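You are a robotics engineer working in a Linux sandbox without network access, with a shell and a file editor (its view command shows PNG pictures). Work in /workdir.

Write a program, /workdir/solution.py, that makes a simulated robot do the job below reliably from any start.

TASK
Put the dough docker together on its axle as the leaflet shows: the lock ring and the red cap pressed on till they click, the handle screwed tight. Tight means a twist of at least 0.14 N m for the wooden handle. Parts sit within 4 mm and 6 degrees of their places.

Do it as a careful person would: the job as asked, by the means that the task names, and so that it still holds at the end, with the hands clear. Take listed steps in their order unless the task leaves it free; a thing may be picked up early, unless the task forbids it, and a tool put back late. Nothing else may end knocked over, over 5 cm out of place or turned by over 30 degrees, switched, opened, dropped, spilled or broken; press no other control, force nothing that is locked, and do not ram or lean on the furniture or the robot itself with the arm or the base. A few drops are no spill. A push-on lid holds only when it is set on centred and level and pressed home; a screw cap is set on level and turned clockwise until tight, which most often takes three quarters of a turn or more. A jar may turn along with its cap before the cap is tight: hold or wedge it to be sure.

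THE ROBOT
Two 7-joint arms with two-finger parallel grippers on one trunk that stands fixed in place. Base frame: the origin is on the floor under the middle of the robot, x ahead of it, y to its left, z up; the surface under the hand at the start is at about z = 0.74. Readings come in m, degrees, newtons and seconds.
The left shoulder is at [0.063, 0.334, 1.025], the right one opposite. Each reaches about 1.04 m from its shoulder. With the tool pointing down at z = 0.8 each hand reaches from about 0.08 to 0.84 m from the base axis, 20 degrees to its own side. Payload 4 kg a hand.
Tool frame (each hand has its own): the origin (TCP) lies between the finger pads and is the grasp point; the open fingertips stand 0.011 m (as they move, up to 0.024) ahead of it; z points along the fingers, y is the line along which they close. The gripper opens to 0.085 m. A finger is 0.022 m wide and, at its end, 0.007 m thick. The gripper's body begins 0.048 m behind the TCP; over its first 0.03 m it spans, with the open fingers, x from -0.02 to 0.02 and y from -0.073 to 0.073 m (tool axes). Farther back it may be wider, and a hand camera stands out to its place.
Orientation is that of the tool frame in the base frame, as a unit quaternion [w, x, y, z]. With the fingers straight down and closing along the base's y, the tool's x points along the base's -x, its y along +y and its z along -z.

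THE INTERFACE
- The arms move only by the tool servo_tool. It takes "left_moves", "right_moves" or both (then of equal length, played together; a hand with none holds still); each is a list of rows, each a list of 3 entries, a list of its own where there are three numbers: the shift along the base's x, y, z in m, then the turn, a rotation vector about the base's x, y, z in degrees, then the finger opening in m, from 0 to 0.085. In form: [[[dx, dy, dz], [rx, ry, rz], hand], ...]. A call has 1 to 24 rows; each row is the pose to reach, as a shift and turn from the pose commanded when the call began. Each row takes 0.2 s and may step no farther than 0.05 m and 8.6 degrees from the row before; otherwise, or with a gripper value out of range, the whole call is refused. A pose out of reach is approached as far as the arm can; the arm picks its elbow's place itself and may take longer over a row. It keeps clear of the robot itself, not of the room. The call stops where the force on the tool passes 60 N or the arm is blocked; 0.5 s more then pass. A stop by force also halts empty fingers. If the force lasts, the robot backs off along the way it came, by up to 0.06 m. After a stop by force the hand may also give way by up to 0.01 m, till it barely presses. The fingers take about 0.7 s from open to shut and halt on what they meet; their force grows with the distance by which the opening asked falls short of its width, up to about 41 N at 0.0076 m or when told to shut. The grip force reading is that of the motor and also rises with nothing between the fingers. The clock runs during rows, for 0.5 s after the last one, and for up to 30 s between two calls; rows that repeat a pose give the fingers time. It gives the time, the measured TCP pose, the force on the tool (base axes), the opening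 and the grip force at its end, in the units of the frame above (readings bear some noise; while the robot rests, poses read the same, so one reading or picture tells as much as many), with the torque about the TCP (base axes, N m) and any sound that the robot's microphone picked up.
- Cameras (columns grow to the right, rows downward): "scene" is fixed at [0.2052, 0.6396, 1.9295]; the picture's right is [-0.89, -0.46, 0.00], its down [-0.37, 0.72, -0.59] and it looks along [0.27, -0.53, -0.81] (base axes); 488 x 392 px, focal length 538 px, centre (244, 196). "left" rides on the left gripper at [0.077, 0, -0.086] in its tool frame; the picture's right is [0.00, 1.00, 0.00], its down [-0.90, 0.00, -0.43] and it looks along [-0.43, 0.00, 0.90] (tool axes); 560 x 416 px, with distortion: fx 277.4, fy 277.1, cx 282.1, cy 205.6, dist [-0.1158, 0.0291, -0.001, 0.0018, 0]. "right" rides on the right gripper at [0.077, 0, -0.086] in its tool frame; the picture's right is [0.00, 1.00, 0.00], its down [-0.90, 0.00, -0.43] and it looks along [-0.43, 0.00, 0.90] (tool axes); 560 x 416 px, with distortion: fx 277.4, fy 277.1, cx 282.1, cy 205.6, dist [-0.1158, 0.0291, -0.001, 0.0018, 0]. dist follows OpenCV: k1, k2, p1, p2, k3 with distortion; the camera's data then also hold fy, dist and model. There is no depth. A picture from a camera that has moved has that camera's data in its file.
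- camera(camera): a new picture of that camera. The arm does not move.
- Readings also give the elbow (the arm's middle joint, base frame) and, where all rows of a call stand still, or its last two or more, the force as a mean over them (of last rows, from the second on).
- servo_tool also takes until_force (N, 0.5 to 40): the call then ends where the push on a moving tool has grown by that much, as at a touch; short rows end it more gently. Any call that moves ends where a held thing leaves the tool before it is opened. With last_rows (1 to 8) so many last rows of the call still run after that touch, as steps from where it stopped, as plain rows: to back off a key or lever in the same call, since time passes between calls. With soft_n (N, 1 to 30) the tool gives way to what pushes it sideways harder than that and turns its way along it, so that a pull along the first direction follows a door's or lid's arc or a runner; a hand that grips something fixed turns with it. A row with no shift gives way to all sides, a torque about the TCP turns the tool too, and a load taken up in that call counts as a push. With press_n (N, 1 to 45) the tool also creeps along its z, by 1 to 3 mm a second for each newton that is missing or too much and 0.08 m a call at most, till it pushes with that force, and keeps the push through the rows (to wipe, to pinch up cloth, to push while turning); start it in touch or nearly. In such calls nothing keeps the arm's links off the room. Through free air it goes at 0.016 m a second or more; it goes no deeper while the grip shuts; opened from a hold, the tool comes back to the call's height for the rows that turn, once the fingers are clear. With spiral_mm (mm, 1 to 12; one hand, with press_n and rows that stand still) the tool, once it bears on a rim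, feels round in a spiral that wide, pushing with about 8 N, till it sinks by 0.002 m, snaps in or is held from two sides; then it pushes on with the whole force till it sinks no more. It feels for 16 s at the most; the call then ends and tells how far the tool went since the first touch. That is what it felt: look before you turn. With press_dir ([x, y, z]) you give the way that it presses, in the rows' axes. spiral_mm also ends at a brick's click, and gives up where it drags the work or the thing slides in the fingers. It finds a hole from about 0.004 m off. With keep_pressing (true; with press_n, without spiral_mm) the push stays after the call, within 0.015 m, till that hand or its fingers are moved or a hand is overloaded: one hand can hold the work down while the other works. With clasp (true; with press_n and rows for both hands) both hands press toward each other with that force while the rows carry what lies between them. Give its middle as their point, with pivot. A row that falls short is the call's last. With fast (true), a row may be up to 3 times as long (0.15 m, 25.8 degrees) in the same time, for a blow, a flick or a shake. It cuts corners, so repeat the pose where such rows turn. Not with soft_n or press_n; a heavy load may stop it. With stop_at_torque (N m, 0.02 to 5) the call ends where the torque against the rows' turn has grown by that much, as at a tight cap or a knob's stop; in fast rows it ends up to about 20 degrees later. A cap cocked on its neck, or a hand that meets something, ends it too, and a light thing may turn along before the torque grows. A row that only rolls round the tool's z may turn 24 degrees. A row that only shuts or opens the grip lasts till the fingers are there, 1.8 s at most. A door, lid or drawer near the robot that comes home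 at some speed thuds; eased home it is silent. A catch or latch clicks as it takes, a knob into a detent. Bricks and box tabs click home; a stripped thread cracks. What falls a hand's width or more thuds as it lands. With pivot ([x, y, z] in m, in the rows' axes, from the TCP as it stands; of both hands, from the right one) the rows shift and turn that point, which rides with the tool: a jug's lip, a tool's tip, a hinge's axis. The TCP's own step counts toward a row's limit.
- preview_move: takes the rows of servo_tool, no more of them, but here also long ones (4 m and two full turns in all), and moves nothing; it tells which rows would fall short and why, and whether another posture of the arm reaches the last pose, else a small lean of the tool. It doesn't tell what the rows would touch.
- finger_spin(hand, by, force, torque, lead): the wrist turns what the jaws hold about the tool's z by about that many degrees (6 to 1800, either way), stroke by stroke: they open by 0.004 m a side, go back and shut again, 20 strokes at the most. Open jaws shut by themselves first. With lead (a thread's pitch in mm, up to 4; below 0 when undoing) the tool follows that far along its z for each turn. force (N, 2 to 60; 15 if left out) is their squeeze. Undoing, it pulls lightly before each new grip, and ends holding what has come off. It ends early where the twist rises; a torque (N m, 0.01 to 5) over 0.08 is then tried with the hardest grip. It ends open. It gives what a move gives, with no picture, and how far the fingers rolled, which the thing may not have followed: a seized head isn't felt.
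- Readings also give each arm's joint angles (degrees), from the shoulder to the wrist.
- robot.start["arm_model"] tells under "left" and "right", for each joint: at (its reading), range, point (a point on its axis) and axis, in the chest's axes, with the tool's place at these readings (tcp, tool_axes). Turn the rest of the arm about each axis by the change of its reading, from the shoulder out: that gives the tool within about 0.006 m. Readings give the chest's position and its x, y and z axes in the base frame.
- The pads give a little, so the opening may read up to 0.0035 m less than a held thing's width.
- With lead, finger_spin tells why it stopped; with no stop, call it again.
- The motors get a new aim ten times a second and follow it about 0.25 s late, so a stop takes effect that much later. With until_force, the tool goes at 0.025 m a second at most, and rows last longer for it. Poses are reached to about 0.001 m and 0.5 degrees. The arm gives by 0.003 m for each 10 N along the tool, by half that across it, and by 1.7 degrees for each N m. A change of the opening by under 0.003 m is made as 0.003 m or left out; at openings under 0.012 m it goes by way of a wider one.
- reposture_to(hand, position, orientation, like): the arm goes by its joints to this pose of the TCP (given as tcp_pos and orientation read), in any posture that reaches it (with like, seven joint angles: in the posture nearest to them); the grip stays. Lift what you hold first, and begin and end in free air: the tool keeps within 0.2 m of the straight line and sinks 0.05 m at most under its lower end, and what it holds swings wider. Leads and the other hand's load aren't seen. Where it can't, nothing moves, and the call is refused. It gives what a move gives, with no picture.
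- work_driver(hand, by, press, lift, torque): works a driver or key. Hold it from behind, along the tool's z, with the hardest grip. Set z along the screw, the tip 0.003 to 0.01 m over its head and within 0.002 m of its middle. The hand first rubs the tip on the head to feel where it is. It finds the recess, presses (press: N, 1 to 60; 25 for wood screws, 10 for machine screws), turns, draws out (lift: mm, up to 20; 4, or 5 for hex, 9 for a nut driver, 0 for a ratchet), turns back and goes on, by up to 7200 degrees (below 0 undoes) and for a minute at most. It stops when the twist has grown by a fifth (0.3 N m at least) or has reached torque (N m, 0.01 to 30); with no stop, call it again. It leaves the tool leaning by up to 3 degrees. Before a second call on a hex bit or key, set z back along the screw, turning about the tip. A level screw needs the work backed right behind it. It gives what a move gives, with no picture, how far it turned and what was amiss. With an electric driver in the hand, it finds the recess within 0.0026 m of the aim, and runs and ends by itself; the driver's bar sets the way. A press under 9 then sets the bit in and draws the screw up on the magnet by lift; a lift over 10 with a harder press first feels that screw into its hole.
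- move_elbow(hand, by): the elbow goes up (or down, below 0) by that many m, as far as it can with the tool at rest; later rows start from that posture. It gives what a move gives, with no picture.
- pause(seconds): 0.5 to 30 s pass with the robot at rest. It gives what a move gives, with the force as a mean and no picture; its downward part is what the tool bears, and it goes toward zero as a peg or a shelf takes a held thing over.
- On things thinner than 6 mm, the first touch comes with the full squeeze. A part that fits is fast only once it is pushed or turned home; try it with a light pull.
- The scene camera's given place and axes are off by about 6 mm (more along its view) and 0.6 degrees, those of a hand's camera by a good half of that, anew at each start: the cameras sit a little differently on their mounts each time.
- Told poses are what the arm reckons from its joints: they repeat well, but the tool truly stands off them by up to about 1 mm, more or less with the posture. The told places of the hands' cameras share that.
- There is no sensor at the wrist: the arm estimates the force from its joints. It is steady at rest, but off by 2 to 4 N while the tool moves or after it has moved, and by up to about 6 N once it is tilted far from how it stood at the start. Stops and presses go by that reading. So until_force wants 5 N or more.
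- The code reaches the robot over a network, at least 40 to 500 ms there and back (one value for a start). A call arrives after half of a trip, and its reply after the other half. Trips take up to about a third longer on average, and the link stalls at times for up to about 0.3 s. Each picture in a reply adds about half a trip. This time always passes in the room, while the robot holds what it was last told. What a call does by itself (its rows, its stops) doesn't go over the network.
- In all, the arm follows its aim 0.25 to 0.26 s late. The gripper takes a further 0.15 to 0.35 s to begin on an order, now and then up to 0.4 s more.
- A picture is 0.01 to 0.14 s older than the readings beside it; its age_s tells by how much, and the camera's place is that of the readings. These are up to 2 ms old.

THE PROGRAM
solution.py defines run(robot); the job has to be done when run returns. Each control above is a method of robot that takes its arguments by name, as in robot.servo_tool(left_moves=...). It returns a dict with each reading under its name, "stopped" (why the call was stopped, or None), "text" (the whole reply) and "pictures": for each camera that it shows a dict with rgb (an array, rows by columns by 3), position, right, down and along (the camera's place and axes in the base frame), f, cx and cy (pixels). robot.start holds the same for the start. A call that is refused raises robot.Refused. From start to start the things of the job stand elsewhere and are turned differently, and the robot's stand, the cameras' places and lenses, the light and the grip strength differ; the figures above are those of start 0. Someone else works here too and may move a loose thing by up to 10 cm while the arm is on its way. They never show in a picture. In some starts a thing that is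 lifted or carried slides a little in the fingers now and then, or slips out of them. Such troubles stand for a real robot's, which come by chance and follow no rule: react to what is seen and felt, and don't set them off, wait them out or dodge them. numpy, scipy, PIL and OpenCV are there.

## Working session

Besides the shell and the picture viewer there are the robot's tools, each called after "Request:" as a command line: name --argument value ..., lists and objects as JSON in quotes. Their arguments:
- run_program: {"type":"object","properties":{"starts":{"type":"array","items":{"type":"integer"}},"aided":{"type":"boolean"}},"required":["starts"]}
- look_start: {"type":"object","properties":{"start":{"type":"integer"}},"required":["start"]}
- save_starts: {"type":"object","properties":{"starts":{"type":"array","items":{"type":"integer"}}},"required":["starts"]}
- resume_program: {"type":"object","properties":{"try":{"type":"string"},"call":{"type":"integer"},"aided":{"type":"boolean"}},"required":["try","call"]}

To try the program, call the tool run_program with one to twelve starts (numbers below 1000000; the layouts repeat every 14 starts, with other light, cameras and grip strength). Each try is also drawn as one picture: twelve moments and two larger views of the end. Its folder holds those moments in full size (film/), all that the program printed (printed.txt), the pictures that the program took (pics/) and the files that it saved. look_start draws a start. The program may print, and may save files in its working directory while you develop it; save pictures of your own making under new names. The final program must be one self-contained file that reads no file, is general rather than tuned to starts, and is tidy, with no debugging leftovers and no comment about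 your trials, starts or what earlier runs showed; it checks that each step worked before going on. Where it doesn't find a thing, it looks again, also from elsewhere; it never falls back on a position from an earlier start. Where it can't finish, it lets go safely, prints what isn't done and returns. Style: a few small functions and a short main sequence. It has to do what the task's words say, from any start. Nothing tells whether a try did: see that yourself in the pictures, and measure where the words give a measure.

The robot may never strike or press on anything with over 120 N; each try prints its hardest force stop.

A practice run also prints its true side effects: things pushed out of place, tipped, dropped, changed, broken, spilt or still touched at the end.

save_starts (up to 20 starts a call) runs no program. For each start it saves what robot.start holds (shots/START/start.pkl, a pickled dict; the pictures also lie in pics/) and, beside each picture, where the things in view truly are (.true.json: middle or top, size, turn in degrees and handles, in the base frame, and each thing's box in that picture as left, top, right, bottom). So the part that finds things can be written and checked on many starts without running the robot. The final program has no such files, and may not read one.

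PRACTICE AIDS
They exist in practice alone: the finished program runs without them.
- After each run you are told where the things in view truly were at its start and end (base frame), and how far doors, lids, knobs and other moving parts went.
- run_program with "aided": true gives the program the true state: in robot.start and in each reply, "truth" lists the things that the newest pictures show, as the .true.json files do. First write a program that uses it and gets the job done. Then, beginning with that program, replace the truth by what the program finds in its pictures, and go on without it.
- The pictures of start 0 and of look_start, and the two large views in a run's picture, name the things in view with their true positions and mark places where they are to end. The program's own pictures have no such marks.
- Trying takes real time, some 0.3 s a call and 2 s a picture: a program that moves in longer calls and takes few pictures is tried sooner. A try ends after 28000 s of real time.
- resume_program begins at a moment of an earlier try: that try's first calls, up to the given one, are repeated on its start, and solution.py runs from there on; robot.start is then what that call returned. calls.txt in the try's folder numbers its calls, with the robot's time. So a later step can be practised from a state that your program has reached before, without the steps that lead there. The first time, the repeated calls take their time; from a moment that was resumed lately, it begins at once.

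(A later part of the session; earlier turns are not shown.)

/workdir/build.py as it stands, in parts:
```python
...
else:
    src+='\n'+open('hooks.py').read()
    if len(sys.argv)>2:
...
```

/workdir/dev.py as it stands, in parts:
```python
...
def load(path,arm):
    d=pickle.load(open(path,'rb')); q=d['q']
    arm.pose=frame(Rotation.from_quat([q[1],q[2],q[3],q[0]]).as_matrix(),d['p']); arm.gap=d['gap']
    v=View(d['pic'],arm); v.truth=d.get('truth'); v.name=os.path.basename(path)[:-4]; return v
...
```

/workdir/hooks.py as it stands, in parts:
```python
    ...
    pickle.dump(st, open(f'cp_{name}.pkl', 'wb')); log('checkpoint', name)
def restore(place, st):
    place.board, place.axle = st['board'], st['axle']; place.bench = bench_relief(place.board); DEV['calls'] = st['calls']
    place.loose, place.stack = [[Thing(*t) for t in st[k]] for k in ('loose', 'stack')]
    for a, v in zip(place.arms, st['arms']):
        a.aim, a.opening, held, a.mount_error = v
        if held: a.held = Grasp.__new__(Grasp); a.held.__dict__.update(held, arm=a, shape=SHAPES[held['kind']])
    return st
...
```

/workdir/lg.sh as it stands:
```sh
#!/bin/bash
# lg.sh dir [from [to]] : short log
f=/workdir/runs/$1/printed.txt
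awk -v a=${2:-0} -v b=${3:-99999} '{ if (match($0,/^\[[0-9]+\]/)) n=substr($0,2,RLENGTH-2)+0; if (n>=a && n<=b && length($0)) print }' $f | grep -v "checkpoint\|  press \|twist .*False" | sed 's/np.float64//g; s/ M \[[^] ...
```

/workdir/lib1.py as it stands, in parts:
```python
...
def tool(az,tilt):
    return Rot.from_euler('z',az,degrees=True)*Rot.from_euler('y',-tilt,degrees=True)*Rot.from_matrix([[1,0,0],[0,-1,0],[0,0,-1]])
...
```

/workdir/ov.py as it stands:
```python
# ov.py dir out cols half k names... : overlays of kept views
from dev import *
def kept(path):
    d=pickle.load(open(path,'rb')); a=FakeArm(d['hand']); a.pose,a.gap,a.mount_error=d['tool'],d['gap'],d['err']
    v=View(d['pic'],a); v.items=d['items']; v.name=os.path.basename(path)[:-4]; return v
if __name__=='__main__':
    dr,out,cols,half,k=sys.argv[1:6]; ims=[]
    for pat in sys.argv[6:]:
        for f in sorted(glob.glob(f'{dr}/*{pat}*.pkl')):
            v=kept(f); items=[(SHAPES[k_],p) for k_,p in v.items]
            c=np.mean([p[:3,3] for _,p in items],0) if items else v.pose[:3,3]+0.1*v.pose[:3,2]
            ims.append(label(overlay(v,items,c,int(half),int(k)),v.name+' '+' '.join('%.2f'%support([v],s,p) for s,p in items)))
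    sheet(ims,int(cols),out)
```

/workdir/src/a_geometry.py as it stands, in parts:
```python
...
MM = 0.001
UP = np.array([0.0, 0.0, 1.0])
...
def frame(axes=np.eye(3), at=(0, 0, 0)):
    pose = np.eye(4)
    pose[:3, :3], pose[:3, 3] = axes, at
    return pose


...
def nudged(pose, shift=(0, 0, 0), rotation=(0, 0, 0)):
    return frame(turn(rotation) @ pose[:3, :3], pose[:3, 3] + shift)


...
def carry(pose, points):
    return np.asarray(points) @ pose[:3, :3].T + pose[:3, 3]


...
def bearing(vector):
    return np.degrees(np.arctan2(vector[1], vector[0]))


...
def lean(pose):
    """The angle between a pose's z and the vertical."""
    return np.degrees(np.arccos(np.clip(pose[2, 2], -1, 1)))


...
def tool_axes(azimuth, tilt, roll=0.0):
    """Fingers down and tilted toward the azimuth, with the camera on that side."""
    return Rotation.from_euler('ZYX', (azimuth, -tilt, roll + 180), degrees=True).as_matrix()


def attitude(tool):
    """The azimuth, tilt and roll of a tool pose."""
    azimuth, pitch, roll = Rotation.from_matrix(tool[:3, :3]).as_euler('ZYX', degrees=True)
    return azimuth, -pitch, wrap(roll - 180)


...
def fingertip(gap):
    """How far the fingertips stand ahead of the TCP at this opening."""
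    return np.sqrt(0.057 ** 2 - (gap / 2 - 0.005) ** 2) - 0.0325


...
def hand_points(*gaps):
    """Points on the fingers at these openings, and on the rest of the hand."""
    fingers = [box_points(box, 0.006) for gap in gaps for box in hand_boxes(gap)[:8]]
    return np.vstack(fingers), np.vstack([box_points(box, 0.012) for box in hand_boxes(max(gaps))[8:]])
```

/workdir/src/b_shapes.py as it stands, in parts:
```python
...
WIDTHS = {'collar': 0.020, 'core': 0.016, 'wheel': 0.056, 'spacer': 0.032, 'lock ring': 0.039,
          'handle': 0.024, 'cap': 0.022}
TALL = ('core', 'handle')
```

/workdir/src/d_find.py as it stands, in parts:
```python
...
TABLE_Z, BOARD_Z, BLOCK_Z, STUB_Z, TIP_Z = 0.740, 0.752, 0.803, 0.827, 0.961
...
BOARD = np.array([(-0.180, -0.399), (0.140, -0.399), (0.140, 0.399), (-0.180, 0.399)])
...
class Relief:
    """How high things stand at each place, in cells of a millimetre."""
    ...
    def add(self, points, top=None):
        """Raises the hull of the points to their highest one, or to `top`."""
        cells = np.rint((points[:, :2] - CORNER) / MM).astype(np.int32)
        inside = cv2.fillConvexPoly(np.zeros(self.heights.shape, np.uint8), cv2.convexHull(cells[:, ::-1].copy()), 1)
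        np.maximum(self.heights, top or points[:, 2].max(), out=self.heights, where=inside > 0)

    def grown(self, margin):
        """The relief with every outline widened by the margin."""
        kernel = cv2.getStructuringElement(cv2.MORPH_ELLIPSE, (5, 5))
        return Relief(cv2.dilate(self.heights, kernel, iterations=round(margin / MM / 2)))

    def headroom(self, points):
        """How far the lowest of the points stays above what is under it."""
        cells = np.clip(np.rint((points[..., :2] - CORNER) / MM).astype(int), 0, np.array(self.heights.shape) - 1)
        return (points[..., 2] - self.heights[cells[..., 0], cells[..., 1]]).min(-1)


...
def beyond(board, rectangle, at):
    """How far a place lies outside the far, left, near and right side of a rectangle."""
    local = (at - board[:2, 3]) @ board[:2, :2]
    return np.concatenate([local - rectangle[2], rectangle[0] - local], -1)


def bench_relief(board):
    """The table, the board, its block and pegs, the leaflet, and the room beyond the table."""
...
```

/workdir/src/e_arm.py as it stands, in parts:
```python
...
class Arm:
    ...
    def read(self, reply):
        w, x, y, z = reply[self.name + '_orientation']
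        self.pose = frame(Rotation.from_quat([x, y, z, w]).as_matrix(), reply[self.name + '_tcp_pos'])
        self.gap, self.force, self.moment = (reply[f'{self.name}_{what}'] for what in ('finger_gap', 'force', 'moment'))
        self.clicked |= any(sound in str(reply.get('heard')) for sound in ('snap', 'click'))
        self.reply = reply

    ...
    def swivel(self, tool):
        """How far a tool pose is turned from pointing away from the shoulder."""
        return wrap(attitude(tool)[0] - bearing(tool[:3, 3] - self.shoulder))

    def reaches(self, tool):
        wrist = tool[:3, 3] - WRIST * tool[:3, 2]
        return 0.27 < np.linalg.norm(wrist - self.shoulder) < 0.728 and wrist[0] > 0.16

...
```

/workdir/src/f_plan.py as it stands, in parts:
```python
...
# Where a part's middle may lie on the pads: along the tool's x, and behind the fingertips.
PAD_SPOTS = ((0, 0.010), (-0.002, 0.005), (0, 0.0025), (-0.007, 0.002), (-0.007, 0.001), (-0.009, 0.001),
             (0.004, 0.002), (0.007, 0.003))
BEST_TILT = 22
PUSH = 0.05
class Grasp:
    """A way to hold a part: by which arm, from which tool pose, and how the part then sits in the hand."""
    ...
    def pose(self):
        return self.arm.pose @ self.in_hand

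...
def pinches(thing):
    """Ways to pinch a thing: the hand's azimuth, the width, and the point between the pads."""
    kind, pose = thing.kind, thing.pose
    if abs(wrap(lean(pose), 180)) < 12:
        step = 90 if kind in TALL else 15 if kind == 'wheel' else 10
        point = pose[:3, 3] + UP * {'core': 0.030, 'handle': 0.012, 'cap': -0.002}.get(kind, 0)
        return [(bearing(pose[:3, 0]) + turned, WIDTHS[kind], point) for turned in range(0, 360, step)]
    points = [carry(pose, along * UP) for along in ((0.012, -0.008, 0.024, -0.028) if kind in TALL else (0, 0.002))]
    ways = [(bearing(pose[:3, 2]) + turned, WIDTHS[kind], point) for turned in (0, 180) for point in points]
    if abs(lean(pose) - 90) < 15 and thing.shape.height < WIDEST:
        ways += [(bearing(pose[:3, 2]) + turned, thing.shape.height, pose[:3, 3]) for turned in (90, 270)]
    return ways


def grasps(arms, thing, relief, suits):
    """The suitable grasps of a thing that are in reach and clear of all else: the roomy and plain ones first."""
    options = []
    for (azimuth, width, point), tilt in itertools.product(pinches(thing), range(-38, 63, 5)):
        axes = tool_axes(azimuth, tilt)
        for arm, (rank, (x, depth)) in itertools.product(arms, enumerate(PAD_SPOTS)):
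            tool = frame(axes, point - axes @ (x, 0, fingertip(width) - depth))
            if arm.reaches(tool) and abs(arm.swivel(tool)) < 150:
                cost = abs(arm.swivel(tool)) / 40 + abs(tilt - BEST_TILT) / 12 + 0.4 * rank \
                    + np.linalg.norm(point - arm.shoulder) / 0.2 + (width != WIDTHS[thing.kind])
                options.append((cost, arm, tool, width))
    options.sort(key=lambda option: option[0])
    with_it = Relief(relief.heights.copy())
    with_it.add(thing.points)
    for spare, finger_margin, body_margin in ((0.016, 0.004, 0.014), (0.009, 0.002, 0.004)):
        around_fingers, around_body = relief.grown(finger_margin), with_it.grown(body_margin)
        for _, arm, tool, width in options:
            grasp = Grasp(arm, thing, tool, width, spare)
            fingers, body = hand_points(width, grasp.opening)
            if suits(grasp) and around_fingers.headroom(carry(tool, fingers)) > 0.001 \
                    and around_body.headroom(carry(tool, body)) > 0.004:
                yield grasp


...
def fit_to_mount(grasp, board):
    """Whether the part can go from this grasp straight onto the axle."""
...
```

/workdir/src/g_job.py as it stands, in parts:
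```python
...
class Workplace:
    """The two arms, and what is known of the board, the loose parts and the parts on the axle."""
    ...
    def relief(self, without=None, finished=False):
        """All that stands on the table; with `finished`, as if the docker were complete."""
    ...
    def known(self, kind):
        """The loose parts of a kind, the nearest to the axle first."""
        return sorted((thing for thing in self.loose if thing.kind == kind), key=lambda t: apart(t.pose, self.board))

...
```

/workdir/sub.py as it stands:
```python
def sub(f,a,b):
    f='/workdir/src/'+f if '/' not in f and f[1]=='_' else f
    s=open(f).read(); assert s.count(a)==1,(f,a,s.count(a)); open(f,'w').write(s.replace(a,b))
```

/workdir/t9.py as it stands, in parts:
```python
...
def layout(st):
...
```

```bash
cd /workdir && for s in 28 30 38 34; do echo == $s; W=170 ./lg.sh 021_start$s | grep "Setback\|gone\|RESYNC\|drifted\|touched\|TEXT\|offer.*stopped\|slid -\?[2-9]\|slid -\?[0-9][0-9]\|held core\|held handle\|held collar\|held cap" | cut -c1-130| head -30; done
```

```text
== 28
[15] drifted l z 1.0794 err [-0.6 0.3 -0.6] att [19. 4. -0.] F [-0.4, 0.2, 0.1] gap 0.0853 q [-5, 18, 21, 79, -7, 80, 6] 
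[49] drifted r z 1.0801 err [-0.3 -0.1 0.1] att [-19. 4. 0.] F [-0.2, 1.5, -0.7] gap 0.0724 q [-48, 24, -46, 77, 18, 82, -15] 
[76] drifted l z 1.0797 err [-0.3 0.1 -0.3] att [19. 4. 0.] F [0.1, -1.2, -0.2] gap 0.0853 q [19, 24, 60, 80, -22, 84, 20] 
[94] held collar ref 3.0 slid -1.2 [-0.2 -0.5 -0. ] -0.0 0.76 | est-true [-0.3 -0.4 -0.2] tilt 0 z [0.976, 0.984]
[111] held core ref 0.9 slid -2.6 [0.4 -0. 0. ] 0.0 0.42 | est-true [-0.2 -0.3 0.6] tilt 0 z [0.975, 1.081]
[144] drifted l z 1.0804 err [0.4 0.4 0.4] att [19. 4. -0.] F [0.0, -1.3, 0.1] gap 0.0699 q [-6, 18, 18, 79, -6, 80, 6] 
[164] drifted r z 1.0802 err [-0.6 0. 0.2] att [-19. 4. 0.] F [-0.2, 1.5, 0.1] gap 0.0464 q [-4, 18, 21, 79, -7, 80, 6] 
[308] held lock ring ref 2.8 slid -3.3 [0.2 -0.3 0. ] -10.3 0.74 | est-true [-0.7 1. 0.8] tilt 0 z [0.975, 0.985]
[337] held collar ref 1.1 slid -1.1 [0.1 -0.6 0. ] -0.0 0.84 | est-true [-0.3 -0.6 -0.3] tilt 180 z [0.977, 0.985]
[352] drifted r z 1.0809 err [-0.4 -0.1 0.9] att [-19. 4. 0.] F [-0.8, 2.1, 0.5] gap 0.0405 q [-56, 30, -65, 77, 29, 86, -24] 
[384] held handle ref 0.4 slid 0.3 [1.2 -0.7 -0. ] 0.0 0.64 | est-true [0.9 -0.4 -0.2] tilt 0 z [0.976, 1.054]
[480] held cap ref -0.3 slid 0.2 [-0.1 -0.3 0. ] -0.0 0.81 | est-true [-0.2 -0.5 0.1] tilt 0 z [1.04, 1.057]
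[483] offer (0, 0) depth 1.8 off [-0. -0.2] r z 1.0534 err [-0. -0.2 -0. ] att [20. 22. 0.] F [-0.7, 1.0, 0.8] gap 0.0216 q [20, 3
[486] held cap ref -0.3 slid 0.9 [0.3 -0.1 -0. ] -0.0 0.8 | est-true [-0.7 -0.9 0.3] tilt 0 z [1.041, 1.058]
[489] offer (1, 0) depth 1.9 off [0.7 0.3] r z 1.0533 err [-0.2 -0. 0.1] att [20. 22. 0.] F [-0.6, 1.2, 0.5] gap 0.0216 q [20, 30,
[492] held cap ref -0.3 slid 0.7 [-0.3 0.1 -0. ] -0.0 0.82 | est-true [-0.4 -1.3 0.2] tilt 0 z [1.041, 1.058]
== 30
[15] drifted l z 1.0798 err [0.5 0.5 -0.2] att [19. 4. -0.] F [0.2, -0.4, -1.1] gap 0.0852 q [-4, 18, 21, 79, -7, 80, 6] 
[27] drifted r z 1.0799 err [0.1 -0.1 -0.1] att [-19. 4. 0.] F [0.1, 1.3, -1.5] gap 0.0852 q [-5, 19, 21, 79, -7, 80, 6] 
[45] drifted l z 1.0800 err [-0.4 0.5 0. ] att [19. 4. -0.] F [-0.4, -1.7, -0.6] gap 0.036 q [-60, 38, -80, 77, -141, -90, 147] 
[53] drifted r z 1.0801 err [0.5 -0.5 0.1] att [-19. 4. 0.] F [0.9, 0.4, -1.0] gap 0.0852 q [-50, 25, -49, 77, 20, 82, -17] 
[77] drifted r z 1.0802 err [-0.2 -0.6 0.2] att [-19. 4. -0.] F [-1.0, 0.8, 0.6] gap 0.0852 q [-42, 22, -35, 77, 13, 81, -11] 
[92] held collar ref 2.6 slid -2.6 [-0.6 -0.7 0. ] 0.0 0.79 | est-true [-0.8 -0.7 -0.2] tilt 0 z [0.976, 0.984]
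[110] held core ref 0.7 slid -0.9 [0.7 -0.6 -0. ] 0.0 0.38 | est-true [0.8 -0.6 -0.3] tilt 0 z [0.977, 1.082]
[188] drifted l z 1.0806 err [-0.4 0.1 0.6] att [19. 4. 0.] F [-0.2, -0.6, -1.1] gap 0.0701 q [3, 19, 32, 79, -11, 81, 10] 
[281] drifted r z 1.0808 err [0.1 -0.1 0.8] att [-19. 4. -0.] F [0.3, 1.0, -1.2] gap 0.0524 q [24, 29, 73, 80, 150, -87, -153] 
[321] offer (0, 0) depth 0.1 off [0.5 -0.9] l z 0.9613 err [0.4 -0.8 -0.1] att [-61. 33. 0.] F [-1.0, 0.8, 0.2] gap 0.0559 q [-4, 
[371] held collar ref 3.8 slid -2.8 [-0.2 -0.5 -0. ] -0.0 0.76 | est-true [0.1 -0.6 -0.9] tilt 0 z [0.977, 0.985]
[379] drifted l z 1.0803 err [0.2 0.3 0.3] att [19. 4. 0.] F [-0.4, -0.8, -1.7] gap 0.0343 q [-2, 19, 24, 79, -8, 80, 7] 
[403] drifted r z 1.0800 err [0.1 0.5 0. ] att [-19. 4. 0.] F [-0.4, 1.1, -0.3] gap 0.0396 q [-52, 26, -53, 77, 22, 83, -19] 
[413] held handle ref 1.0 slid -4.0 [-0.1 -0.6 -0. ] 0.0 0.61 | est-true [1. 0.1 -0.3] tilt 1 z [0.976, 1.053]
[416] offer (0, 0) depth -0.0 off [0.1 0.6] r z 1.0236 err [0.1 0.5 -0.1] att [33. 27. 0.] F [-1.4, 1.4, -1.1] gap 0.024 q [27, 44
[420] held handle ref 1.0 slid -3.7 [-0.2 -0. 0. ] 0.0 0.66 | est-true [1. 0.1 -0.1] tilt 1 z [0.976, 1.054]
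[512] held cap ref -0.7 slid 1.2 [-0.2 -0.5 -0. ] 0.0 0.89 | est-true [-0.1 -0.9 -0.3] tilt 0 z [1.042, 1.059]
== 38
[15] drifted l z 1.0799 err [-0.1 0.4 -0.1] att [19. 4. 0.] F [1.7, 0.7, 1.5] gap 0.0852 q [-5, 18, 20, 79, -7, 80, 6] 
[27] drifted r z 1.0796 err [-0.6 -0.3 -0.4] att [-19. 4. 0.] F [-1.2, 0.4, 0.9] gap 0.0852 q [-5, 18, 21, 79, -7, 80, 6] 
[60] drifted r z 1.0797 err [-0.2 -0.7 -0.3] att [-19. 4. -0.] F [0.0, 0.5, 1.0] gap 0.0524 q [-57, 31, -67, 77, -150, -86, 154] 
[66] drifted r z 1.0804 err [-0.5 -0.7 0.4] att [-19. 4. 0.] F [-1.1, 1.1, 1.9] gap 0.0524 q [-38, 20, -28, 78, 10, 80, -8] 
[94] drifted r z 1.0793 err [0.1 0. -0.7] att [-19. 4. -0.] F [-0.1, -0.2, 0.8] gap 0.0852 q [-38, 21, -29, 78, 10, 80, -9] 
[108] held collar ref 2.0 slid 3.0 [-1.5 0.5 -3. ] 0.0 0.71 | est-true [-1.9 2.6 -2.7] tilt 0 z [0.976, 0.985]
[125] held core ref -0.0 slid -4.9 [0.4 0.2 -0. ] -0.0 0.38 | est-true [-0.1 1.7 -0. ] tilt 0 z [0.977, 1.082]
[164] offer (0, 0) depth -8.7 off [-0.1 0.5] l z 0.9756 err [-0. 0.4 0.1] att [-20. 22. 0.] F [-0.9, -0.8, 0.0] gap 0.0319 q [20, 
[269] drifted l z 1.0806 err [-0.6 0.1 0.6] att [19. 4. 0.] F [0.4, -2.1, 0.1] gap 0.0701 q [-5, 18, 20, 79, -7, 80, 6] 
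[326] RESYNC l z 0.9966 err [-0.7 -0. 1.4] att [-21. 8. 0.] F [0.7, -1.9, 1.1] gap 0.0256 q [18, 48, -8, 43, 6, 81, -2] 
[347] held collar ref -0.3 slid 0.6 [-0.2 -0.1 -0. ] 0.0 0.86 | est-true [-1.2 1.3 -1. ] tilt 180 z [0.977, 0.985]
[387] held handle ref 0.9 slid -0.4 [0. -0.7 -0. ] 0.0 0.83 | est-true [0.2 -0.2 -0. ] tilt 0 z [0.977, 1.054]
[478] RESYNC r z 0.8518 err [-1.4 -0. 0.1] att [23. 22. -0.] F [0.9, 0.6, 1.7] gap 0.0376 q [27, 30, -2, 113, 12, 15, -16] 
[488] held cap ref 0.2 slid 0.4 [-0. -0.1 -0. ] -0.0 0.83 | est-true [-0.2 -0.2 -0.4] tilt 0 z [1.04, 1.057]
[491] offer (0, 0) depth 1.7 off [0.4 -0.2] r z 1.0542 err [0.3 -0.2 0. ] att [34. 22. -0.] F [1.1, 0.6, 1.9] gap 0.0216 q [31, 50
[494] held cap ref 0.2 slid 0.1 [0.4 -0.1 -0. ] -0.0 0.82 | est-true [-0. -1.1 0.2] tilt 0 z [1.042, 1.059]
[497] offer (1, 0) depth 1.9 off [1. 0.4] r z 1.0540 err [0.1 -0.1 0. ] att [34. 22. -0.] F [0.3, -1.2, 2.1] gap 0.0216 q [31, 50,
[500] held cap ref 0.2 slid 0.3 [0.2 0.1 -0. ] -0.0 0.85 | est-true [0.2 -0.3 0.7] tilt 0 z [1.042, 1.059]
== 34
[15] drifted l z 1.0798 err [0.2 -0.1 -0.2] att [19. 4. 0.] F [0.1, -1.0, 0.3] gap 0.0853 q [-5, 18, 20, 79, -7, 80, 6] 
[47] drifted r z 1.0799 err [-0.4 -0.3 -0.1] att [-19. 4. -0.] F [0.4, 1.7, -0.7] gap 0.0853 q [-51, 25, -51, 78, 21, 82, -18] 
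[72] drifted r z 1.0801 err [-0.5 0.5 0.1] att [-19. 4. 0.] F [0.3, 0.7, -0.5] gap 0.0436 q [-49, 24, -47, 77, 19, 82, -16] 
[81] drifted r z 1.0800 err [-0.5 -0.2 0. ] att [-19. 4. 0.] F [0.0, 0.0, -0.9] gap 0.0356 q [-53, 27, -56, 77, 24, 84, -20] 
[92] held collar ref 3.9 slid -2.0 [0.3 -0.7 -0. ] 0.0 0.83 | est-true [-1.5 -1.4 -0.8] tilt 0 z [0.977, 0.985]
[110] held core ref 3.2 slid -0.3 [-0.9 -0.1 -0. ] 0.0 0.33 | est-true [-1.2 -0.4 -0.6] tilt 0 z [0.976, 1.081]
[150] drifted l z 1.0796 err [0.1 -0.6 -0.4] att [19. 4. 0.] F [1.2, -1.6, 0.0] gap 0.0698 q [-1, 18, 26, 80, -8, 80, 8] 
[266] offer (1, 0) depth 2.2 off [1.1 -1. ] l z 0.9640 err [0.3 -0.3 -0.1] att [-40. 34. -0.] F [-1.1, 1.4, 1.1] gap 0.0554 q [28,
[333] drifted l z 1.0793 err [0. 0.3 -0.7] att [19. 4. -0.] F [0.7, 0.5, -0.2] gap 0.0533 q [-4, 19, 22, 79, -8, 80, 7] 
Setback: the fingers missed the collar.
[358] drifted l z 1.0797 err [-0.4 -0.5 -0.3] att [19. 4. -0.] F [0.1, -0.2, 0.2] gap 0.018 q [-4, 18, 21, 79, -7, 80, 6] 
[366] drifted r z 1.0799 err [0.2 0.3 -0.1] att [-19. 4. -0.] F [-0.5, 0.0, -0.7] gap 0.0356 q [-54, 28, -58, 77, 25, 84, -21] 
Setback: the fingers missed the collar.
[397] drifted r z 1.0802 err [-0.5 0.5 0.2] att [-19. 4. -0.] F [-0.3, 1.9, -0.4] gap 0.0173 q [-54, 28, -58, 77, 25, 84, -21] 
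[409] drifted l z 1.0795 err [-0.1 0.3 -0.5] att [19. 4. -0.] F [0.4, 1.1, 0.5] gap 0.0281 q [-4, 18, 22, 79, -7, 80, 6] 
[421] drifted r z 1.0803 err [-0.4 -0.2 0.3] att [-19. 4. 0.] F [-0.1, 2.3, -0.1] gap 0.0173 q [-5, 18, 21, 79, -7, 80, 6] 
Setback: the fingers missed the collar.
[452] drifted r z 1.0789 err [0.2 -0.5 -1.1] att [-19. 4. -0.] F [0.4, 0.1, -1.6] gap 0.018 q [-54, 28, -57, 77, 24, 84, -21] 
Setback: the fingers missed the collar.
[483] drifted r z 1.0804 err [-0.1 -0.1 0.4] att [-19. 4. 0.] F [1.4, 1.7, -0.7] gap 0.0184 q [-55, 29, -60, 77, 26, 84, -22] 
[495] drifted l z 1.0796 err [0. 0.6 -0.4] att [19. 4. -0.] F [-1.1, 0.4, 0.4] gap 0.0479 q [-4, 19, 23, 79, -8, 80, 7] 
[507] drifted r z 1.0796 err [0.1 -0.5 -0.4] att [-19. 4. -0.] F [-0.2, 1.6, -1.9] gap 0.0184 q [-5, 18, 21, 79, -7, 80, 6] 
Setback: the fingers missed the collar.
[538] drifted r z 1.0797 err [0.1 0. -0.3] att [-19. 4. 0.] F [0.8, 0.3, -0.9] gap 0.0184 q [-53, 28, -57, 77, 24, 84, -20] 
Setback: the fingers missed the collar.
[568] drifted r z 1.0797 err [0.2 -0.3 -0.3] att [-19. 4. 0.] F [0.0, 1.3, 0.4] gap 0.0173 q [-54, 28, -58, 77, 24, 84, -21] 
[580] drifted l z 1.0796 err [0.2 0.6 -0.4] att [19. 4. 0.] F [0.3, -1.0, -0.1] gap 0.0461 q [-4, 19, 22, 79, -7, 80, 7] 
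[592] drifted r z 1.0799 err [0.4 -0.4 -0.1] att [-19. 4. 0.] F [-1.0, 2.5, -1.3] gap 0.0173 q [-5, 18, 21, 79, -7, 80, 6] 
Setback: the fingers missed the collar.
[623] drifted r z 1.0794 err [0. 0. -0.6] att [-19. 4. 0.] F [-0.8, 0.4, 0.7] gap 0.018 q [-52, 27, -54, 77, 23, 84, -19] 
```

```bash
cd /workdir && W=330 ./lg.sh 021_start34 0 92 | grep -v "^\[[0-9]*\] preview" | grep "found\|collar\|calib\|board"; python3 - <<'EOF'
from ov import *
for n in ('0349','0382','0437','0630'):
    f=f'runs/021_start34/{n}_hover.pkl'; v=kept(f); k,p=v.items[0]
    t=[t for t in pickle.load(open(f,'rb'))['truth'] if t['name']=='brass collar']
    print(n,p[:3,3],round(lean(p)),round(bearing(p[:,2])),'tool',v.tool[:3,3],np.round(attitude(v.tool)),[(x['centre'],x['tilt']) for x in t])
EOF
python3 ov.py runs/021_start34 a 4 60 3 0349_hover 0382_hover 0437_hover 0630_hover
```

```text
[26] calibrated 52 0.11 [0.6 5.1 -2.7 0.4 -0.4 0.2 7.9 1.9 -4. 0.1 0.1 0. ]
[26] board (array([0.6709, -0.0842]), (-3.0000000000000004))
[26] found [('wheel', [0.71, 0.056, 0.757], 0, (0.94)), ('cap', [0.59, -0.169, 0.761], 0, (0.94)), ('wheel', [0.616, 0.06, 0.757], 0, (0.94)), ('spacer', [0.661, -0.315, 0.757], 0, (0.93)), ('collar', [0.53, -0.258, 0.756], 0, (0.92)), ('wheel', [0.646, 0.223, 0.757], 0, (0.92)), ('spacer', [0.721, -0.306, 0.757], 0, (0.9)), ('c
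[45] found [('spacer', [0.531, -0.001, 0.757], 0, (0.83))]
[69] found [('handle', [0.563, -0.329, 0.764], 90, (0.69)), ('handle', [0.681, -0.312, 0.764], 90, (0.45))]
[79] found [('collar', [0.53, -0.258, 0.756], 0, (0.88)), ('collar', [0.475, -0.243, 0.751], 47, (0.83))]
[84] confirm collar [-1. -0.5 -0. ] [0. 0. 0.2] [0.94]
[88] picked collar r z 0.7798 err [-0.3 -0.2 -0.1] att [7. 22. 0.] F [0.3, 0.4, 0.4] gap 0.0194 q [10, 36, 2, 124, 12, -2, -14] 
[92] held collar ref 3.9 slid -2.0 [0.3 -0.7 -0. ] 0.0 0.83 | est-true [-1.5 -1.4 -0.8] tilt 0 z [0.977, 0.985]
0349 [ 0.4738 -0.2415  0.751 ] 47 171 tool [ 0.4567 -0.239   0.84  ] [-11.  62.   0.] [([0.476, -0.242, 0.749], 48), ([0.672, -0.084, 0.831], 0)]
0382 [ 0.4761 -0.2448  0.7517] 52 176 tool [ 0.4739 -0.245   0.8474] [-8. 22.  0.] [([0.478, -0.245, 0.75], 53), ([0.672, -0.084, 0.831], 0)]
0437 [ 0.4762 -0.2456  0.752 ] 49 177 tool [ 0.4745 -0.2442  0.8477] [-8. 22.  0.] [([0.478, -0.245, 0.75], 52), ([0.672, -0.084, 0.831], 0)]
0630 [ 0.4753 -0.2493  0.7509] 49 177 tool [ 0.4561 -0.2485  0.8323] [-6. 62.  0.] [([0.478, -0.25, 0.75], 51), ([0.673, -0.083, 0.831], 0)]
```

View /workdir/v/a.png

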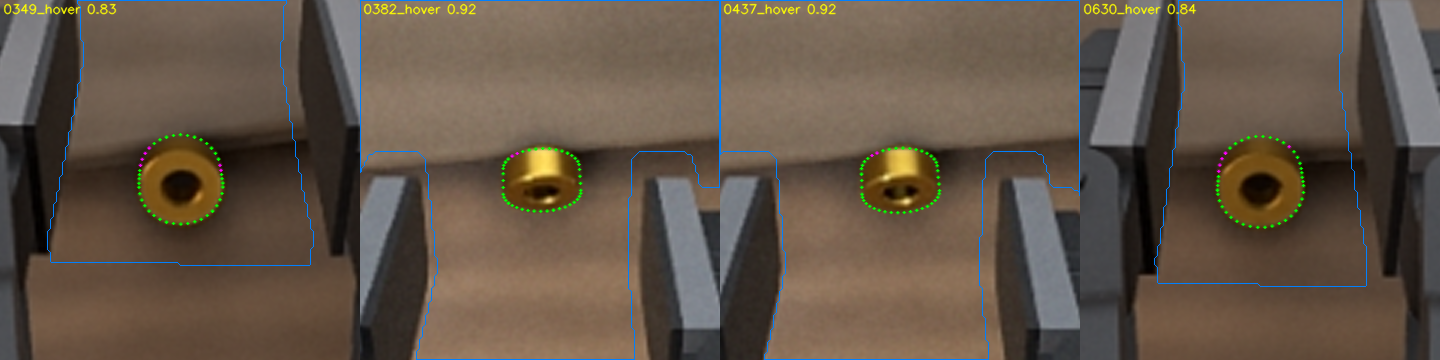

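```bash
cd /workdir && sed -n '346,356p' runs/021_start34/calls.txt | cut -c1-250; ls runs/021_start34/pics | sed -n '1,6p'; ls runs/021_start34/pics | wc -l; cat > t15.py <<'EOF'
from ov import *
import t9
exec(open('hooks.py').read().split('def log')[0]); 
src=open('hooks.py').read(); exec(src[src.index('def restore'):src.index('TNAMES=')])
P=Workplace(t9.R); restore(P,pickle.load(open('runs/021_start34/cp_s12.pkl','rb')))
for n in ('0349','0382'):
  k,p=kept(f'runs/021_start34/{n}_hover.pkl').items[0]
  th=P.known('collar')[0]; th.pose=p
  for dz in (0,1):
    if dz: th.pose=nudged(p,(TABLE_Z-th.bottom)*UP)
    for suits in (lambda g:fit_to_mount(g,P.board),fit_to_stand):
        print(n,dz,[(g.arm.name[0],np.round(attitude(g.tool)[:2]).tolist(),round(g.in_hand[0,3]*1000),round((fingertip(.02)-g.in_hand[2,3])*1000,1),round(g.opening,3),round(g.tool[2,3],4)) for g in itertools.islice(grasps(P.arms,th,P.relief(th),suits),4)])
EOF
python3 t15.py | sed 's/np.float64//g'
```

```text
346 626.5 s preview_move
347 632.4 s servo_tool
348 633.9 s servo_tool
349 634.0 s camera
350 634.3 s preview_move
351 636.7 s servo_tool
352 638.6 s servo_tool
353 640.0 s servo_tool
354 641.2 s servo_tool
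355 642.6 s servo_tool
356 643.6 s servo_tool
000_left.json
000_left.png
000_right.json
000_right.png
000_scene.json
000_scene.png
314
0349 0 [('l', [-9.0, 62.0], -1, (0.6), 0.036, (0.7626)), ('l', [-9.0, 62.0], -8, (0.1), 0.036, (0.769)), ('l', [-9.0, 62.0], -8, (-0.9), 0.036, (0.7695)), ('l', [-9.0, 62.0], -7, (1.0), 0.036, (0.7681))]
0349 0 [('r', [-9.0, 22.0], -6, (0.2), 0.036, (0.7756)), ('r', [-9.0, 22.0], -6, (-0.8), 0.036, (0.7766)), ('r', [-9.0, 27.0], -6, (0.1), 0.036, (0.7754)), ('r', [-9.0, 17.0], -6, (-0.7), 0.036, (0.7767))]
0349 1 [('l', [-9.0, 62.0], -8, (0.1), 0.036, (0.7677)), ('l', [-9.0, 62.0], -8, (-0.9), 0.036, (0.7681)), ('l', [-9.0, 62.0], -7, (1.0), 0.036, (0.7668)), ('l', [-9.0, 62.0], -10, (-0.9), 0.036, (0.7699))]
0349 1 [('r', [-9.0, 27.0], -6, (-0.9), 0.036, (0.775)), ('r', [-9.0, 32.0], -6, (0.1), 0.036, (0.7736)), ('r', [-9.0, 32.0], -8, (-0.9), 0.036, (0.7755)), ('l', [-9.0, 27.0], -6, (-0.9), 0.036, (0.775))]
0382 0 [('l', [176.0, -18.0], -8, (-0.7), 0.036, (0.773)), ('l', [176.0, -28.0], -1, (0.7), 0.036, (0.7722)), ('l', [176.0, -18.0], -10, (-0.7), 0.036, (0.7723)), ('l', [176.0, -23.0], -8, (-0.8), 0.036, (0.7717))]
0382 0 [('r', [-4.0, 22.0], -6, (0.3), 0.036, (0.7763)), ('r', [-4.0, 27.0], 1, (0.7), 0.036, (0.7724)), ('r', [-4.0, 22.0], -6, (-0.7), 0.036, (0.7772)), ('r', [-4.0, 17.0], -6, (0.4), 0.036, (0.7763))]
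0382 1 [('l', [176.0, -18.0], -10, (-0.7), 0.036, (0.7705)), ('l', [176.0, -23.0], -10, (-0.8), 0.036, (0.7691)), ('l', [176.0, -18.0], -8, (0.3), 0.029, (0.7702)), ('l', [176.0, -18.0], -8, (-0.7), 0.029, (0.7712))]
0382 1 [('r', [-4.0, 27.0], -6, (-0.8), 0.036, (0.7751)), ('l', [-4.0, 27.0], -6, (-0.8), 0.036, (0.7751)), ('l', [-4.0, 32.0], -6, (0.1), 0.036, (0.7738)), ('l', [-4.0, 32.0], -6, (-0.9), 0.036, (0.7746))]
```

```bash
cd /workdir && python3 - <<'EOF'
from sub import sub
sub('f_plan.py',"""PAD_SPOTS = ((0, 0.010), (-0.002, 0.005), (0, 0.0025), (-0.007, 0.002), (-0.007, 0.001), (-0.009, 0.001),
             (0.004, 0.002), (0.007, 0.003))
""","""# A leaning part is not measured as well as a level one, so it has to lie well within them.
PAD_SPOTS = ((0, 0.010), (-0.002, 0.005), (0, 0.0025), (-0.007, 0.002), (-0.007, 0.001), (-0.009, 0.001),
             (0.004, 0.002), (0.007, 0.003))
INNER_SPOTS = ((0, 0.010), (0, 0.005), (-0.005, 0.004), (0.005, 0.004), (0, 0.0025), (-0.005, 0.0025), (0.005, 0.0025))
""")
sub('f_plan.py',"if kind in TALL else (0, 0.002))]","if kind in TALL else (0,))]")
sub('f_plan.py',"itertools.product(arms, enumerate(PAD_SPOTS)):","itertools.product(arms, enumerate(PAD_SPOTS if thing.level else INNER_SPOTS)):")
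EOF
cat > t15.py <<'EOF'
# grasps of leaning parts in the true layouts
from dev import *
import t9
for st in range(14):
    P=Workplace(t9.R); P.board,P.loose=t9.layout(st); P.bench=bench_relief(P.board)
    for th in P.loose:
        if th.level: continue
        print(st,th.kind,round(lean(th.pose)),'side',beyond(P.board,BOARD,th.pose[:2,3]).argmax(),round(beyond(P.board,BOARD,th.pose[:2,3]).max()*1000,1),round(th.bottom,4))
        for suits in (lambda g:fit_to_mount(g,P.board),fit_to_stand):
            o=[(g.arm.name[0],round(g.arm.swivel(g.tool)),round(attitude(g.tool)[1]),round(g.in_hand[0,3]*1000),round(float(fingertip(g.width)-g.in_hand[2,3])*1000,1),round((g.opening-g.width)*1000)) for g in itertools.islice(grasps(P.arms,th,P.relief(th),suits),3)]
            print('     ',o)
EOF
python3 t15.py
```

```text
0 wheel 25 side 0 2.2 0.7397
      []
      []
2 spacer 40 side 0 3.1 0.7401
      []
      []
2 wheel 22 side 1 7.2 0.74
      [('l', -101, 37, -5, 4.0, 16), ('l', -101, 42, -5, 4.0, 16), ('l', -102, 37, 0, 2.5, 16)]
      [('l', -101, 22, -5, 4.0, 16), ('l', -101, 27, 0, 5.0, 16), ('l', -101, 27, -5, 4.0, 16)]
3 wheel 21 side 1 8.6 0.7404
      [('l', -96, 32, 0, 5.0, 16), ('l', -96, 32, -5, 4.0, 16), ('l', -96, 37, 0, 5.0, 16)]
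      [('l', -96, 22, -5, 4.0, 16), ('l', -96, 27, 0, 5.0, 16), ('l', -96, 27, -5, 4.0, 16)]
4 wheel 26 side 1 4.1 0.7393
      [('l', 85, 2, 0, 2.5, 16), ('l', 84, 2, -5, 2.5, 16), ('l', 84, -3, 0, 2.5, 16)]
      [('l', -96, 22, 0, 2.5, 16), ('l', -96, 22, -5, 2.5, 16), ('l', -96, 17, 0, 2.5, 16)]
6 collar 49 side 2 7.4 0.7402
      [('l', 52, 62, -5, 2.5, 16), ('l', 52, 62, -5, 2.5, 9)]
      [('l', 52, 62, -5, 2.5, 16), ('l', 52, 62, -5, 2.5, 9)]
6 wheel 22 side 0 4.4 0.74
      []
      []
6 wheel 19 side 1 12.1 0.7402
      [('l', 87, 17, -5, 4.0, 16), ('l', 87, 12, -5, 4.0, 16), ('l', 87, 7, -5, 4.0, 16)]
      [('l', -93, 22, 0, 5.0, 16), ('l', 87, 22, -5, 4.0, 16), ('l', -93, 22, -5, 4.0, 16)]
7 spacer 37 side 0 6.0 0.7405
      []
      []
8 collar 48 side 2 8.0 0.7403
      []
      [('l', 35, 37, -5, 2.5, 9), ('l', 35, 42, -5, 2.5, 9), ('r', -46, 37, -5, 2.5, 9)]
8 wheel 18 side 1 12.0 0.7397
      [('l', 79, 17, -5, 4.0, 16), ('l', 79, 12, -5, 4.0, 16), ('l', -102, 32, 0, 5.0, 16)]
      [('l', 79, 22, -5, 4.0, 16), ('l', 79, 17, -5, 4.0, 16), ('l', 79, 27, -5, 4.0, 16)]
8 wheel 20 side 0 9.0 0.7398
      [('l', -1, 17, -5, 4.0, 9), ('l', -1, 12, -5, 4.0, 9), ('l', -1, 7, -5, 4.0, 9)]
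      [('l', -1, 22, -5, 4.0, 9), ('l', -1, 17, -5, 4.0, 9), ('l', -1, 27, -5, 4.0, 9)]
8 spacer 44 side 0 4.0 0.7405
      []
      []
9 lock ring 36 side 1 5.2 0.7401
      [('l', 88, -8, 0, 2.5, 16), ('l', 89, -8, 5, 2.5, 16), ('l', 89, -13, 5, 2.5, 16)]
      [('l', -91, 17, -5, 2.5, 16), ('l', -91, 12, -5, 2.5, 16), ('l', -92, 7, 0, 2.5, 16)]
11 wheel 25 side 0 2.3 0.7397
      [('l', 11, 2, 0, 2.5, 16), ('l', 11, 2, -5, 2.5, 16), ('l', 11, 2, 0, 2.5, 9)]
      [('l', 11, 2, 0, 2.5, 16), ('l', 11, 2, -5, 2.5, 16), ('l', 11, 2, 0, 2.5, 9)]
11 lock ring 38 side 1 3.4 0.7397
      [('l', -89, 52, 0, 2.5, 16), ('l', -89, 52, 0, 2.5, 9), ('l', 92, -8, 0, 2.5, 9)]
      [('l', -89, 37, 0, 2.5, 16), ('l', -89, 32, 5, 2.5, 16), ('l', -89, 42, 0, 2.5, 16)]
13 wheel 20 side 1 10.0 0.7398
      [('l', -88, 37, 0, 5.0, 16), ('l', 93, 12, -5, 4.0, 16), ('l', -88, 37, -5, 4.0, 16)]
      [('l', -88, 22, 0, 2.5, 16), ('l', -87, 32, -5, 4.0, 16), ('l', -88, 27, 5, 4.0, 16)]
```

```bash
cd /workdir && python3 - <<'EOF'
from sub import sub
sub('f_plan.py',"""# A leaning part is not measured as well as a level one, so it has to lie well within them.
""","")
sub('f_plan.py',"""INNER_SPOTS = ((0, 0.010), (0, 0.005), (-0.005, 0.004), (0.005, 0.004), (0, 0.0025), (-0.005, 0.0025), (0.005, 0.0025))
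""","")
sub('f_plan.py','''def grasps(arms, thing, relief, suits):
    """The suitable grasps of a thing that are in reach and clear of all else: the roomy and plain ones first."""
    options = []
    for (azimuth, width, point), tilt in itertools.product(pinches(thing), range(-38, 63, 5)):
        axes = tool_axes(azimuth, tilt)
        for arm, (rank, (x, depth)) in itertools.product(arms, enumerate(PAD_SPOTS if thing.level else INNER_SPOTS)):
            tool = frame(axes, point - axes @ (x, 0, fingertip(width) - depth))
            if arm.reaches(tool) and abs(arm.swivel(tool)) < 150:
                cost = abs(arm.swivel(tool)) / 40 + abs(tilt - BEST_TILT) / 12 + 0.4 * rank \\
                    + np.linalg.norm(point - arm.shoulder) / 0.2 + (width != WIDTHS[thing.kind])
                options.append((cost, arm, tool, width))
    options.sort(key=lambda option: option[0])
    with_it = Relief(relief.heights.copy())
    with_it.add(thing.points)
    for spare, finger_margin, body_margin in ((0.016, 0.004, 0.014), (0.009, 0.002, 0.004)):
        around_fingers, around_body = relief.grown(finger_margin), with_it.grown(body_margin)
        for _, arm, tool, width in options:
            grasp = Grasp(arm, thing, tool, width, spare)
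            fingers, body = hand_points(width, grasp.opening)
            if suits(grasp) and around_fingers.headroom(carry(tool, fingers)) > 0.001 \\
                    and around_body.headroom(carry(tool, body)) > 0.004:
                yield grasp
''','''def pad_spots(thing, axes, bite):
    """Where a thing's middle may lie on the pads; a leaning rim has to reach into them by `bite`."""
    if thing.level:
        return PAD_SPOTS
    rim = np.linspace(-0.5, 0.5, 9)[:, None] * thing.shape.height * (thing.pose[:3, 2] @ axes)
    return [(x, depth) for depth in np.array([10, 5, 3.5, 2, 1, 0, -1]) * MM for x in np.array([0, -4, 4, -7, 7]) * MM
            if np.minimum(depth - rim[:, 2], 0.011 - np.abs(x + rim[:, 0])).max() > bite]


def reachable_pinches(arms, thing, bite):
    """The arm, the tool pose and the width of each pinch that is in reach, the plain ones first."""
    options = []
    for (azimuth, width, point), tilt in itertools.product(pinches(thing), range(-38, 63, 5)):
        axes = tool_axes(azimuth, tilt)
        for arm, (rank, (x, depth)) in itertools.product(arms, enumerate(pad_spots(thing, axes, bite))):
            tool = frame(axes, point - axes @ (x, 0, fingertip(width) - depth))
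            if arm.reaches(tool) and abs(arm.swivel(tool)) < 150:
                cost = abs(arm.swivel(tool)) / 40 + abs(tilt - BEST_TILT) / 12 + 0.4 * rank \\
                    + np.linalg.norm(point - arm.shoulder) / 0.2 + (width != WIDTHS[thing.kind])
                options.append((cost, arm, tool, width))
    return [option[1:] for option in sorted(options, key=lambda option: option[0])]


def grasps(arms, thing, relief, suits):
    """The suitable grasps of a thing that are clear of all else: the deep and roomy ones first."""
    with_it = Relief(relief.heights.copy())
    with_it.add(thing.points)
    for bite in (0,) if thing.level else (0.006, 0.004):
        options = reachable_pinches(arms, thing, bite)
        for spare, finger_margin, body_margin in ((0.016, 0.004, 0.014), (0.009, 0.002, 0.004)):
            around_fingers, around_body = relief.grown(finger_margin), with_it.grown(body_margin)
            for arm, tool, width in options:
                grasp = Grasp(arm, thing, tool, width, spare)
                fingers, body = hand_points(width, grasp.opening)
                if suits(grasp) and around_fingers.headroom(carry(tool, fingers)) > 0.001 \\
                        and around_body.headroom(carry(tool, body)) > 0.004:
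                    yield grasp
''')
s=open('t15.py').read()
s=s.replace("round((g.opening-g.width)*1000))","round((g.opening-g.width)*1000),bite(g))").replace("for st in range(14):","""def bite(g):
    r=carry(g.in_hand,np.linspace(-.5,.5,9)[:,None]*g.shape.height*UP); return 'b%.1f'%(1000*np.minimum(fingertip(g.width)-r[:,2],.011-abs(r[:,0])).max())
for st in range(14):""")
open('t15.py','w').write(s)
EOF
time python3 t15.py
```

```text
0 wheel 25 side 0 2.2 0.7397
      [('l', 4, 12, -7, 2.0, 16, 'b6.0'), ('l', 4, 7, 0, 1.0, 16, 'b5.2'), ('l', 4, 12, -4, 1.0, 16, 'b5.0')]
      [('l', 4, 12, -7, 2.0, 16, 'b6.0'), ('l', 4, 22, -7, 1.0, 16, 'b4.4'), ('l', 4, 7, 0, 1.0, 16, 'b5.2')]
2 spacer 40 side 0 3.1 0.7401
      []
      []
2 wheel 22 side 1 7.2 0.74
      [('l', -101, 37, -4, 5.0, 16, 'b8.3'), ('l', -101, 42, -4, 5.0, 16, 'b8.7'), ('l', -102, 37, 0, 3.5, 16, 'b8.3')]
      [('l', 79, 22, -7, 10.0, 16, 'b7.5'), ('l', -101, 27, 0, 5.0, 16, 'b10.0'), ('l', -101, 22, 0, 3.5, 16, 'b8.5')]
3 wheel 21 side 1 8.6 0.7404
      [('l', 84, 12, -7, 10.0, 16, 'b6.7'), ('l', -96, 32, 0, 5.0, 16, 'b9.9'), ('l', -96, 37, 0, 5.0, 16, 'b9.6')]
      [('l', 84, 22, -7, 10.0, 16, 'b7.4'), ('l', 84, 17, -7, 10.0, 16, 'b7.1'), ('l', -96, 27, 0, 5.0, 16, 'b10.0')]
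4 wheel 26 side 1 4.1 0.7393
      [('l', 84, -3, 0, 2.0, 16, 'b6.6'), ('l', 84, -3, -4, 2.0, 16, 'b6.6'), ('l', 84, -8, 0, 2.0, 16, 'b6.8')]
      [('l', -96, 17, -4, 3.5, 16, 'b6.4'), ('l', -96, 22, 4, 3.5, 16, 'b7.3'), ('l', -96, 22, 0, 2.0, 16, 'b7.0')]
6 collar 49 side 2 7.4 0.7402
      [('l', 52, 62, -4, 1.0, 16, 'b4.6'), ('l', 52, 62, -4, 2.0, 9, 'b5.6'), ('l', 52, 62, -4, 1.0, 9, 'b4.6')]
      [('r', -15, 2, 7, 5.0, 9, 'b6.7'), ('r', -15, -3, 7, 5.0, 9, 'b6.9'), ('r', -15, -8, 7, 5.0, 9, 'b7.0')]
6 wheel 22 side 0 4.4 0.74
      [('l', 3, 12, -7, 1.0, 16, 'b5.1'), ('l', 3, 12, -4, 0.0, 16, 'b4.1'), ('l', 3, 12, -7, 0.0, 16, 'b4.1')]
      [('l', 3, 12, -7, 1.0, 16, 'b5.1'), ('l', 3, 12, -4, 0.0, 16, 'b4.1'), ('l', 3, 12, -7, 0.0, 16, 'b4.1')]
6 wheel 19 side 1 12.1 0.7402
      [('l', 87, 17, -4, 10.0, 16, 'b9.9'), ('l', 87, 12, -4, 10.0, 16, 'b9.6'), ('l', 87, 17, -7, 10.0, 16, 'b6.9')]
      [('l', 87, 22, -4, 10.0, 16, 'b10.3'), ('l', 87, 17, -4, 10.0, 16, 'b9.9'), ('l', 87, 27, -4, 10.0, 16, 'b10.6')]
7 spacer 37 side 0 6.0 0.7405
      []
      [('r', 2, 22, -7, 10.0, 9, 'b8.3'), ('r', 2, 17, -7, 10.0, 9, 'b8.0'), ('r', 2, 12, -7, 10.0, 9, 'b7.8')]
8 collar 48 side 2 8.0 0.7403
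      [('l', -145, -13, -7, 5.0, 9, 'b6.1'), ('r', 133, -13, -7, 5.0, 9, 'b6.1'), ('l', -145, -13, -7, 3.5, 9, 'b6.1')]
      [('l', 35, 12, 7, 5.0, 9, 'b6.2'), ('l', 35, 7, 7, 5.0, 9, 'b6.4'), ('r', -47, 12, 7, 5.0, 9, 'b6.2')]
8 wheel 18 side 1 12.0 0.7397
      [('l', 79, 17, -4, 10.0, 16, 'b9.9'), ('l', 79, 12, -4, 10.0, 16, 'b9.5'), ('l', 79, 17, -7, 10.0, 16, 'b6.9')]
      [('l', 79, 22, -4, 10.0, 16, 'b10.2'), ('l', 79, 17, -4, 10.0, 16, 'b9.9'), ('l', 79, 22, -7, 10.0, 16, 'b7.2')]
8 wheel 20 side 0 9.0 0.7398
      [('l', -1, 17, -7, 10.0, 16, 'b7.0'), ('l', -1, 12, -7, 10.0, 16, 'b6.6'), ('l', -1, 7, -7, 10.0, 16, 'b6.3')]
      [('l', -1, 22, -7, 10.0, 16, 'b7.3'), ('l', -1, 17, -7, 10.0, 16, 'b7.0'), ('l', -1, 27, -7, 10.0, 16, 'b7.7')]
8 spacer 44 side 0 4.0 0.7405
      []
      [('r', -8, 7, -4, 1.0, 16, 'b4.1'), ('r', -8, 7, -7, 1.0, 16, 'b4.1'), ('r', -8, 7, -4, 1.0, 9, 'b4.1')]
9 lock ring 36 side 1 5.2 0.7401
      [('l', 88, -13, 0, 2.0, 16, 'b6.1'), ('l', 88, -13, -4, 2.0, 16, 'b6.1'), ('l', 88, -18, 0, 2.0, 16, 'b6.3')]
      [('l', -92, 22, -4, 3.5, 16, 'b6.2'), ('l', -92, 22, 0, 2.0, 16, 'b6.4'), ('l', -92, 17, 0, 2.0, 16, 'b6.3')]
11 wheel 25 side 0 2.3 0.7397
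      [('l', 11, 7, -4, 2.0, 16, 'b6.2'), ('l', 11, 2, 0, 2.0, 16, 'b6.5'), ('l', 11, 7, -7, 2.0, 16, 'b6.2')]
      [('l', 11, 7, -4, 2.0, 16, 'b6.2'), ('l', 11, 2, 0, 2.0, 16, 'b6.5'), ('l', 11, 7, -7, 2.0, 16, 'b6.2')]
11 lock ring 38 side 1 3.4 0.7397
      [('l', -89, 52, 0, 2.0, 16, 'b6.4'), ('l', 92, -13, 0, 2.0, 16, 'b6.1'), ('l', 92, -13, -4, 2.0, 16, 'b6.1')]
      [('l', -88, 22, 0, 2.0, 16, 'b6.3'), ('l', -88, 17, 0, 2.0, 16, 'b6.2'), ('l', -89, 22, 4, 2.0, 16, 'b6.3')]
13 wheel 20 side 1 10.0 0.7398
      [('l', 93, 17, -7, 10.0, 16, 'b7.0'), ('l', 92, 12, -7, 10.0, 16, 'b6.6'), ('l', -88, 37, 0, 5.0, 16, 'b9.5')]
      [('l', 93, 22, -7, 10.0, 16, 'b7.3'), ('l', 93, 17, -7, 10.0, 16, 'b7.0'), ('l', 93, 27, -7, 10.0, 16, 'b7.7')]
real	0m5.480s
user	0m5.540s
sys	0m0.116s
```

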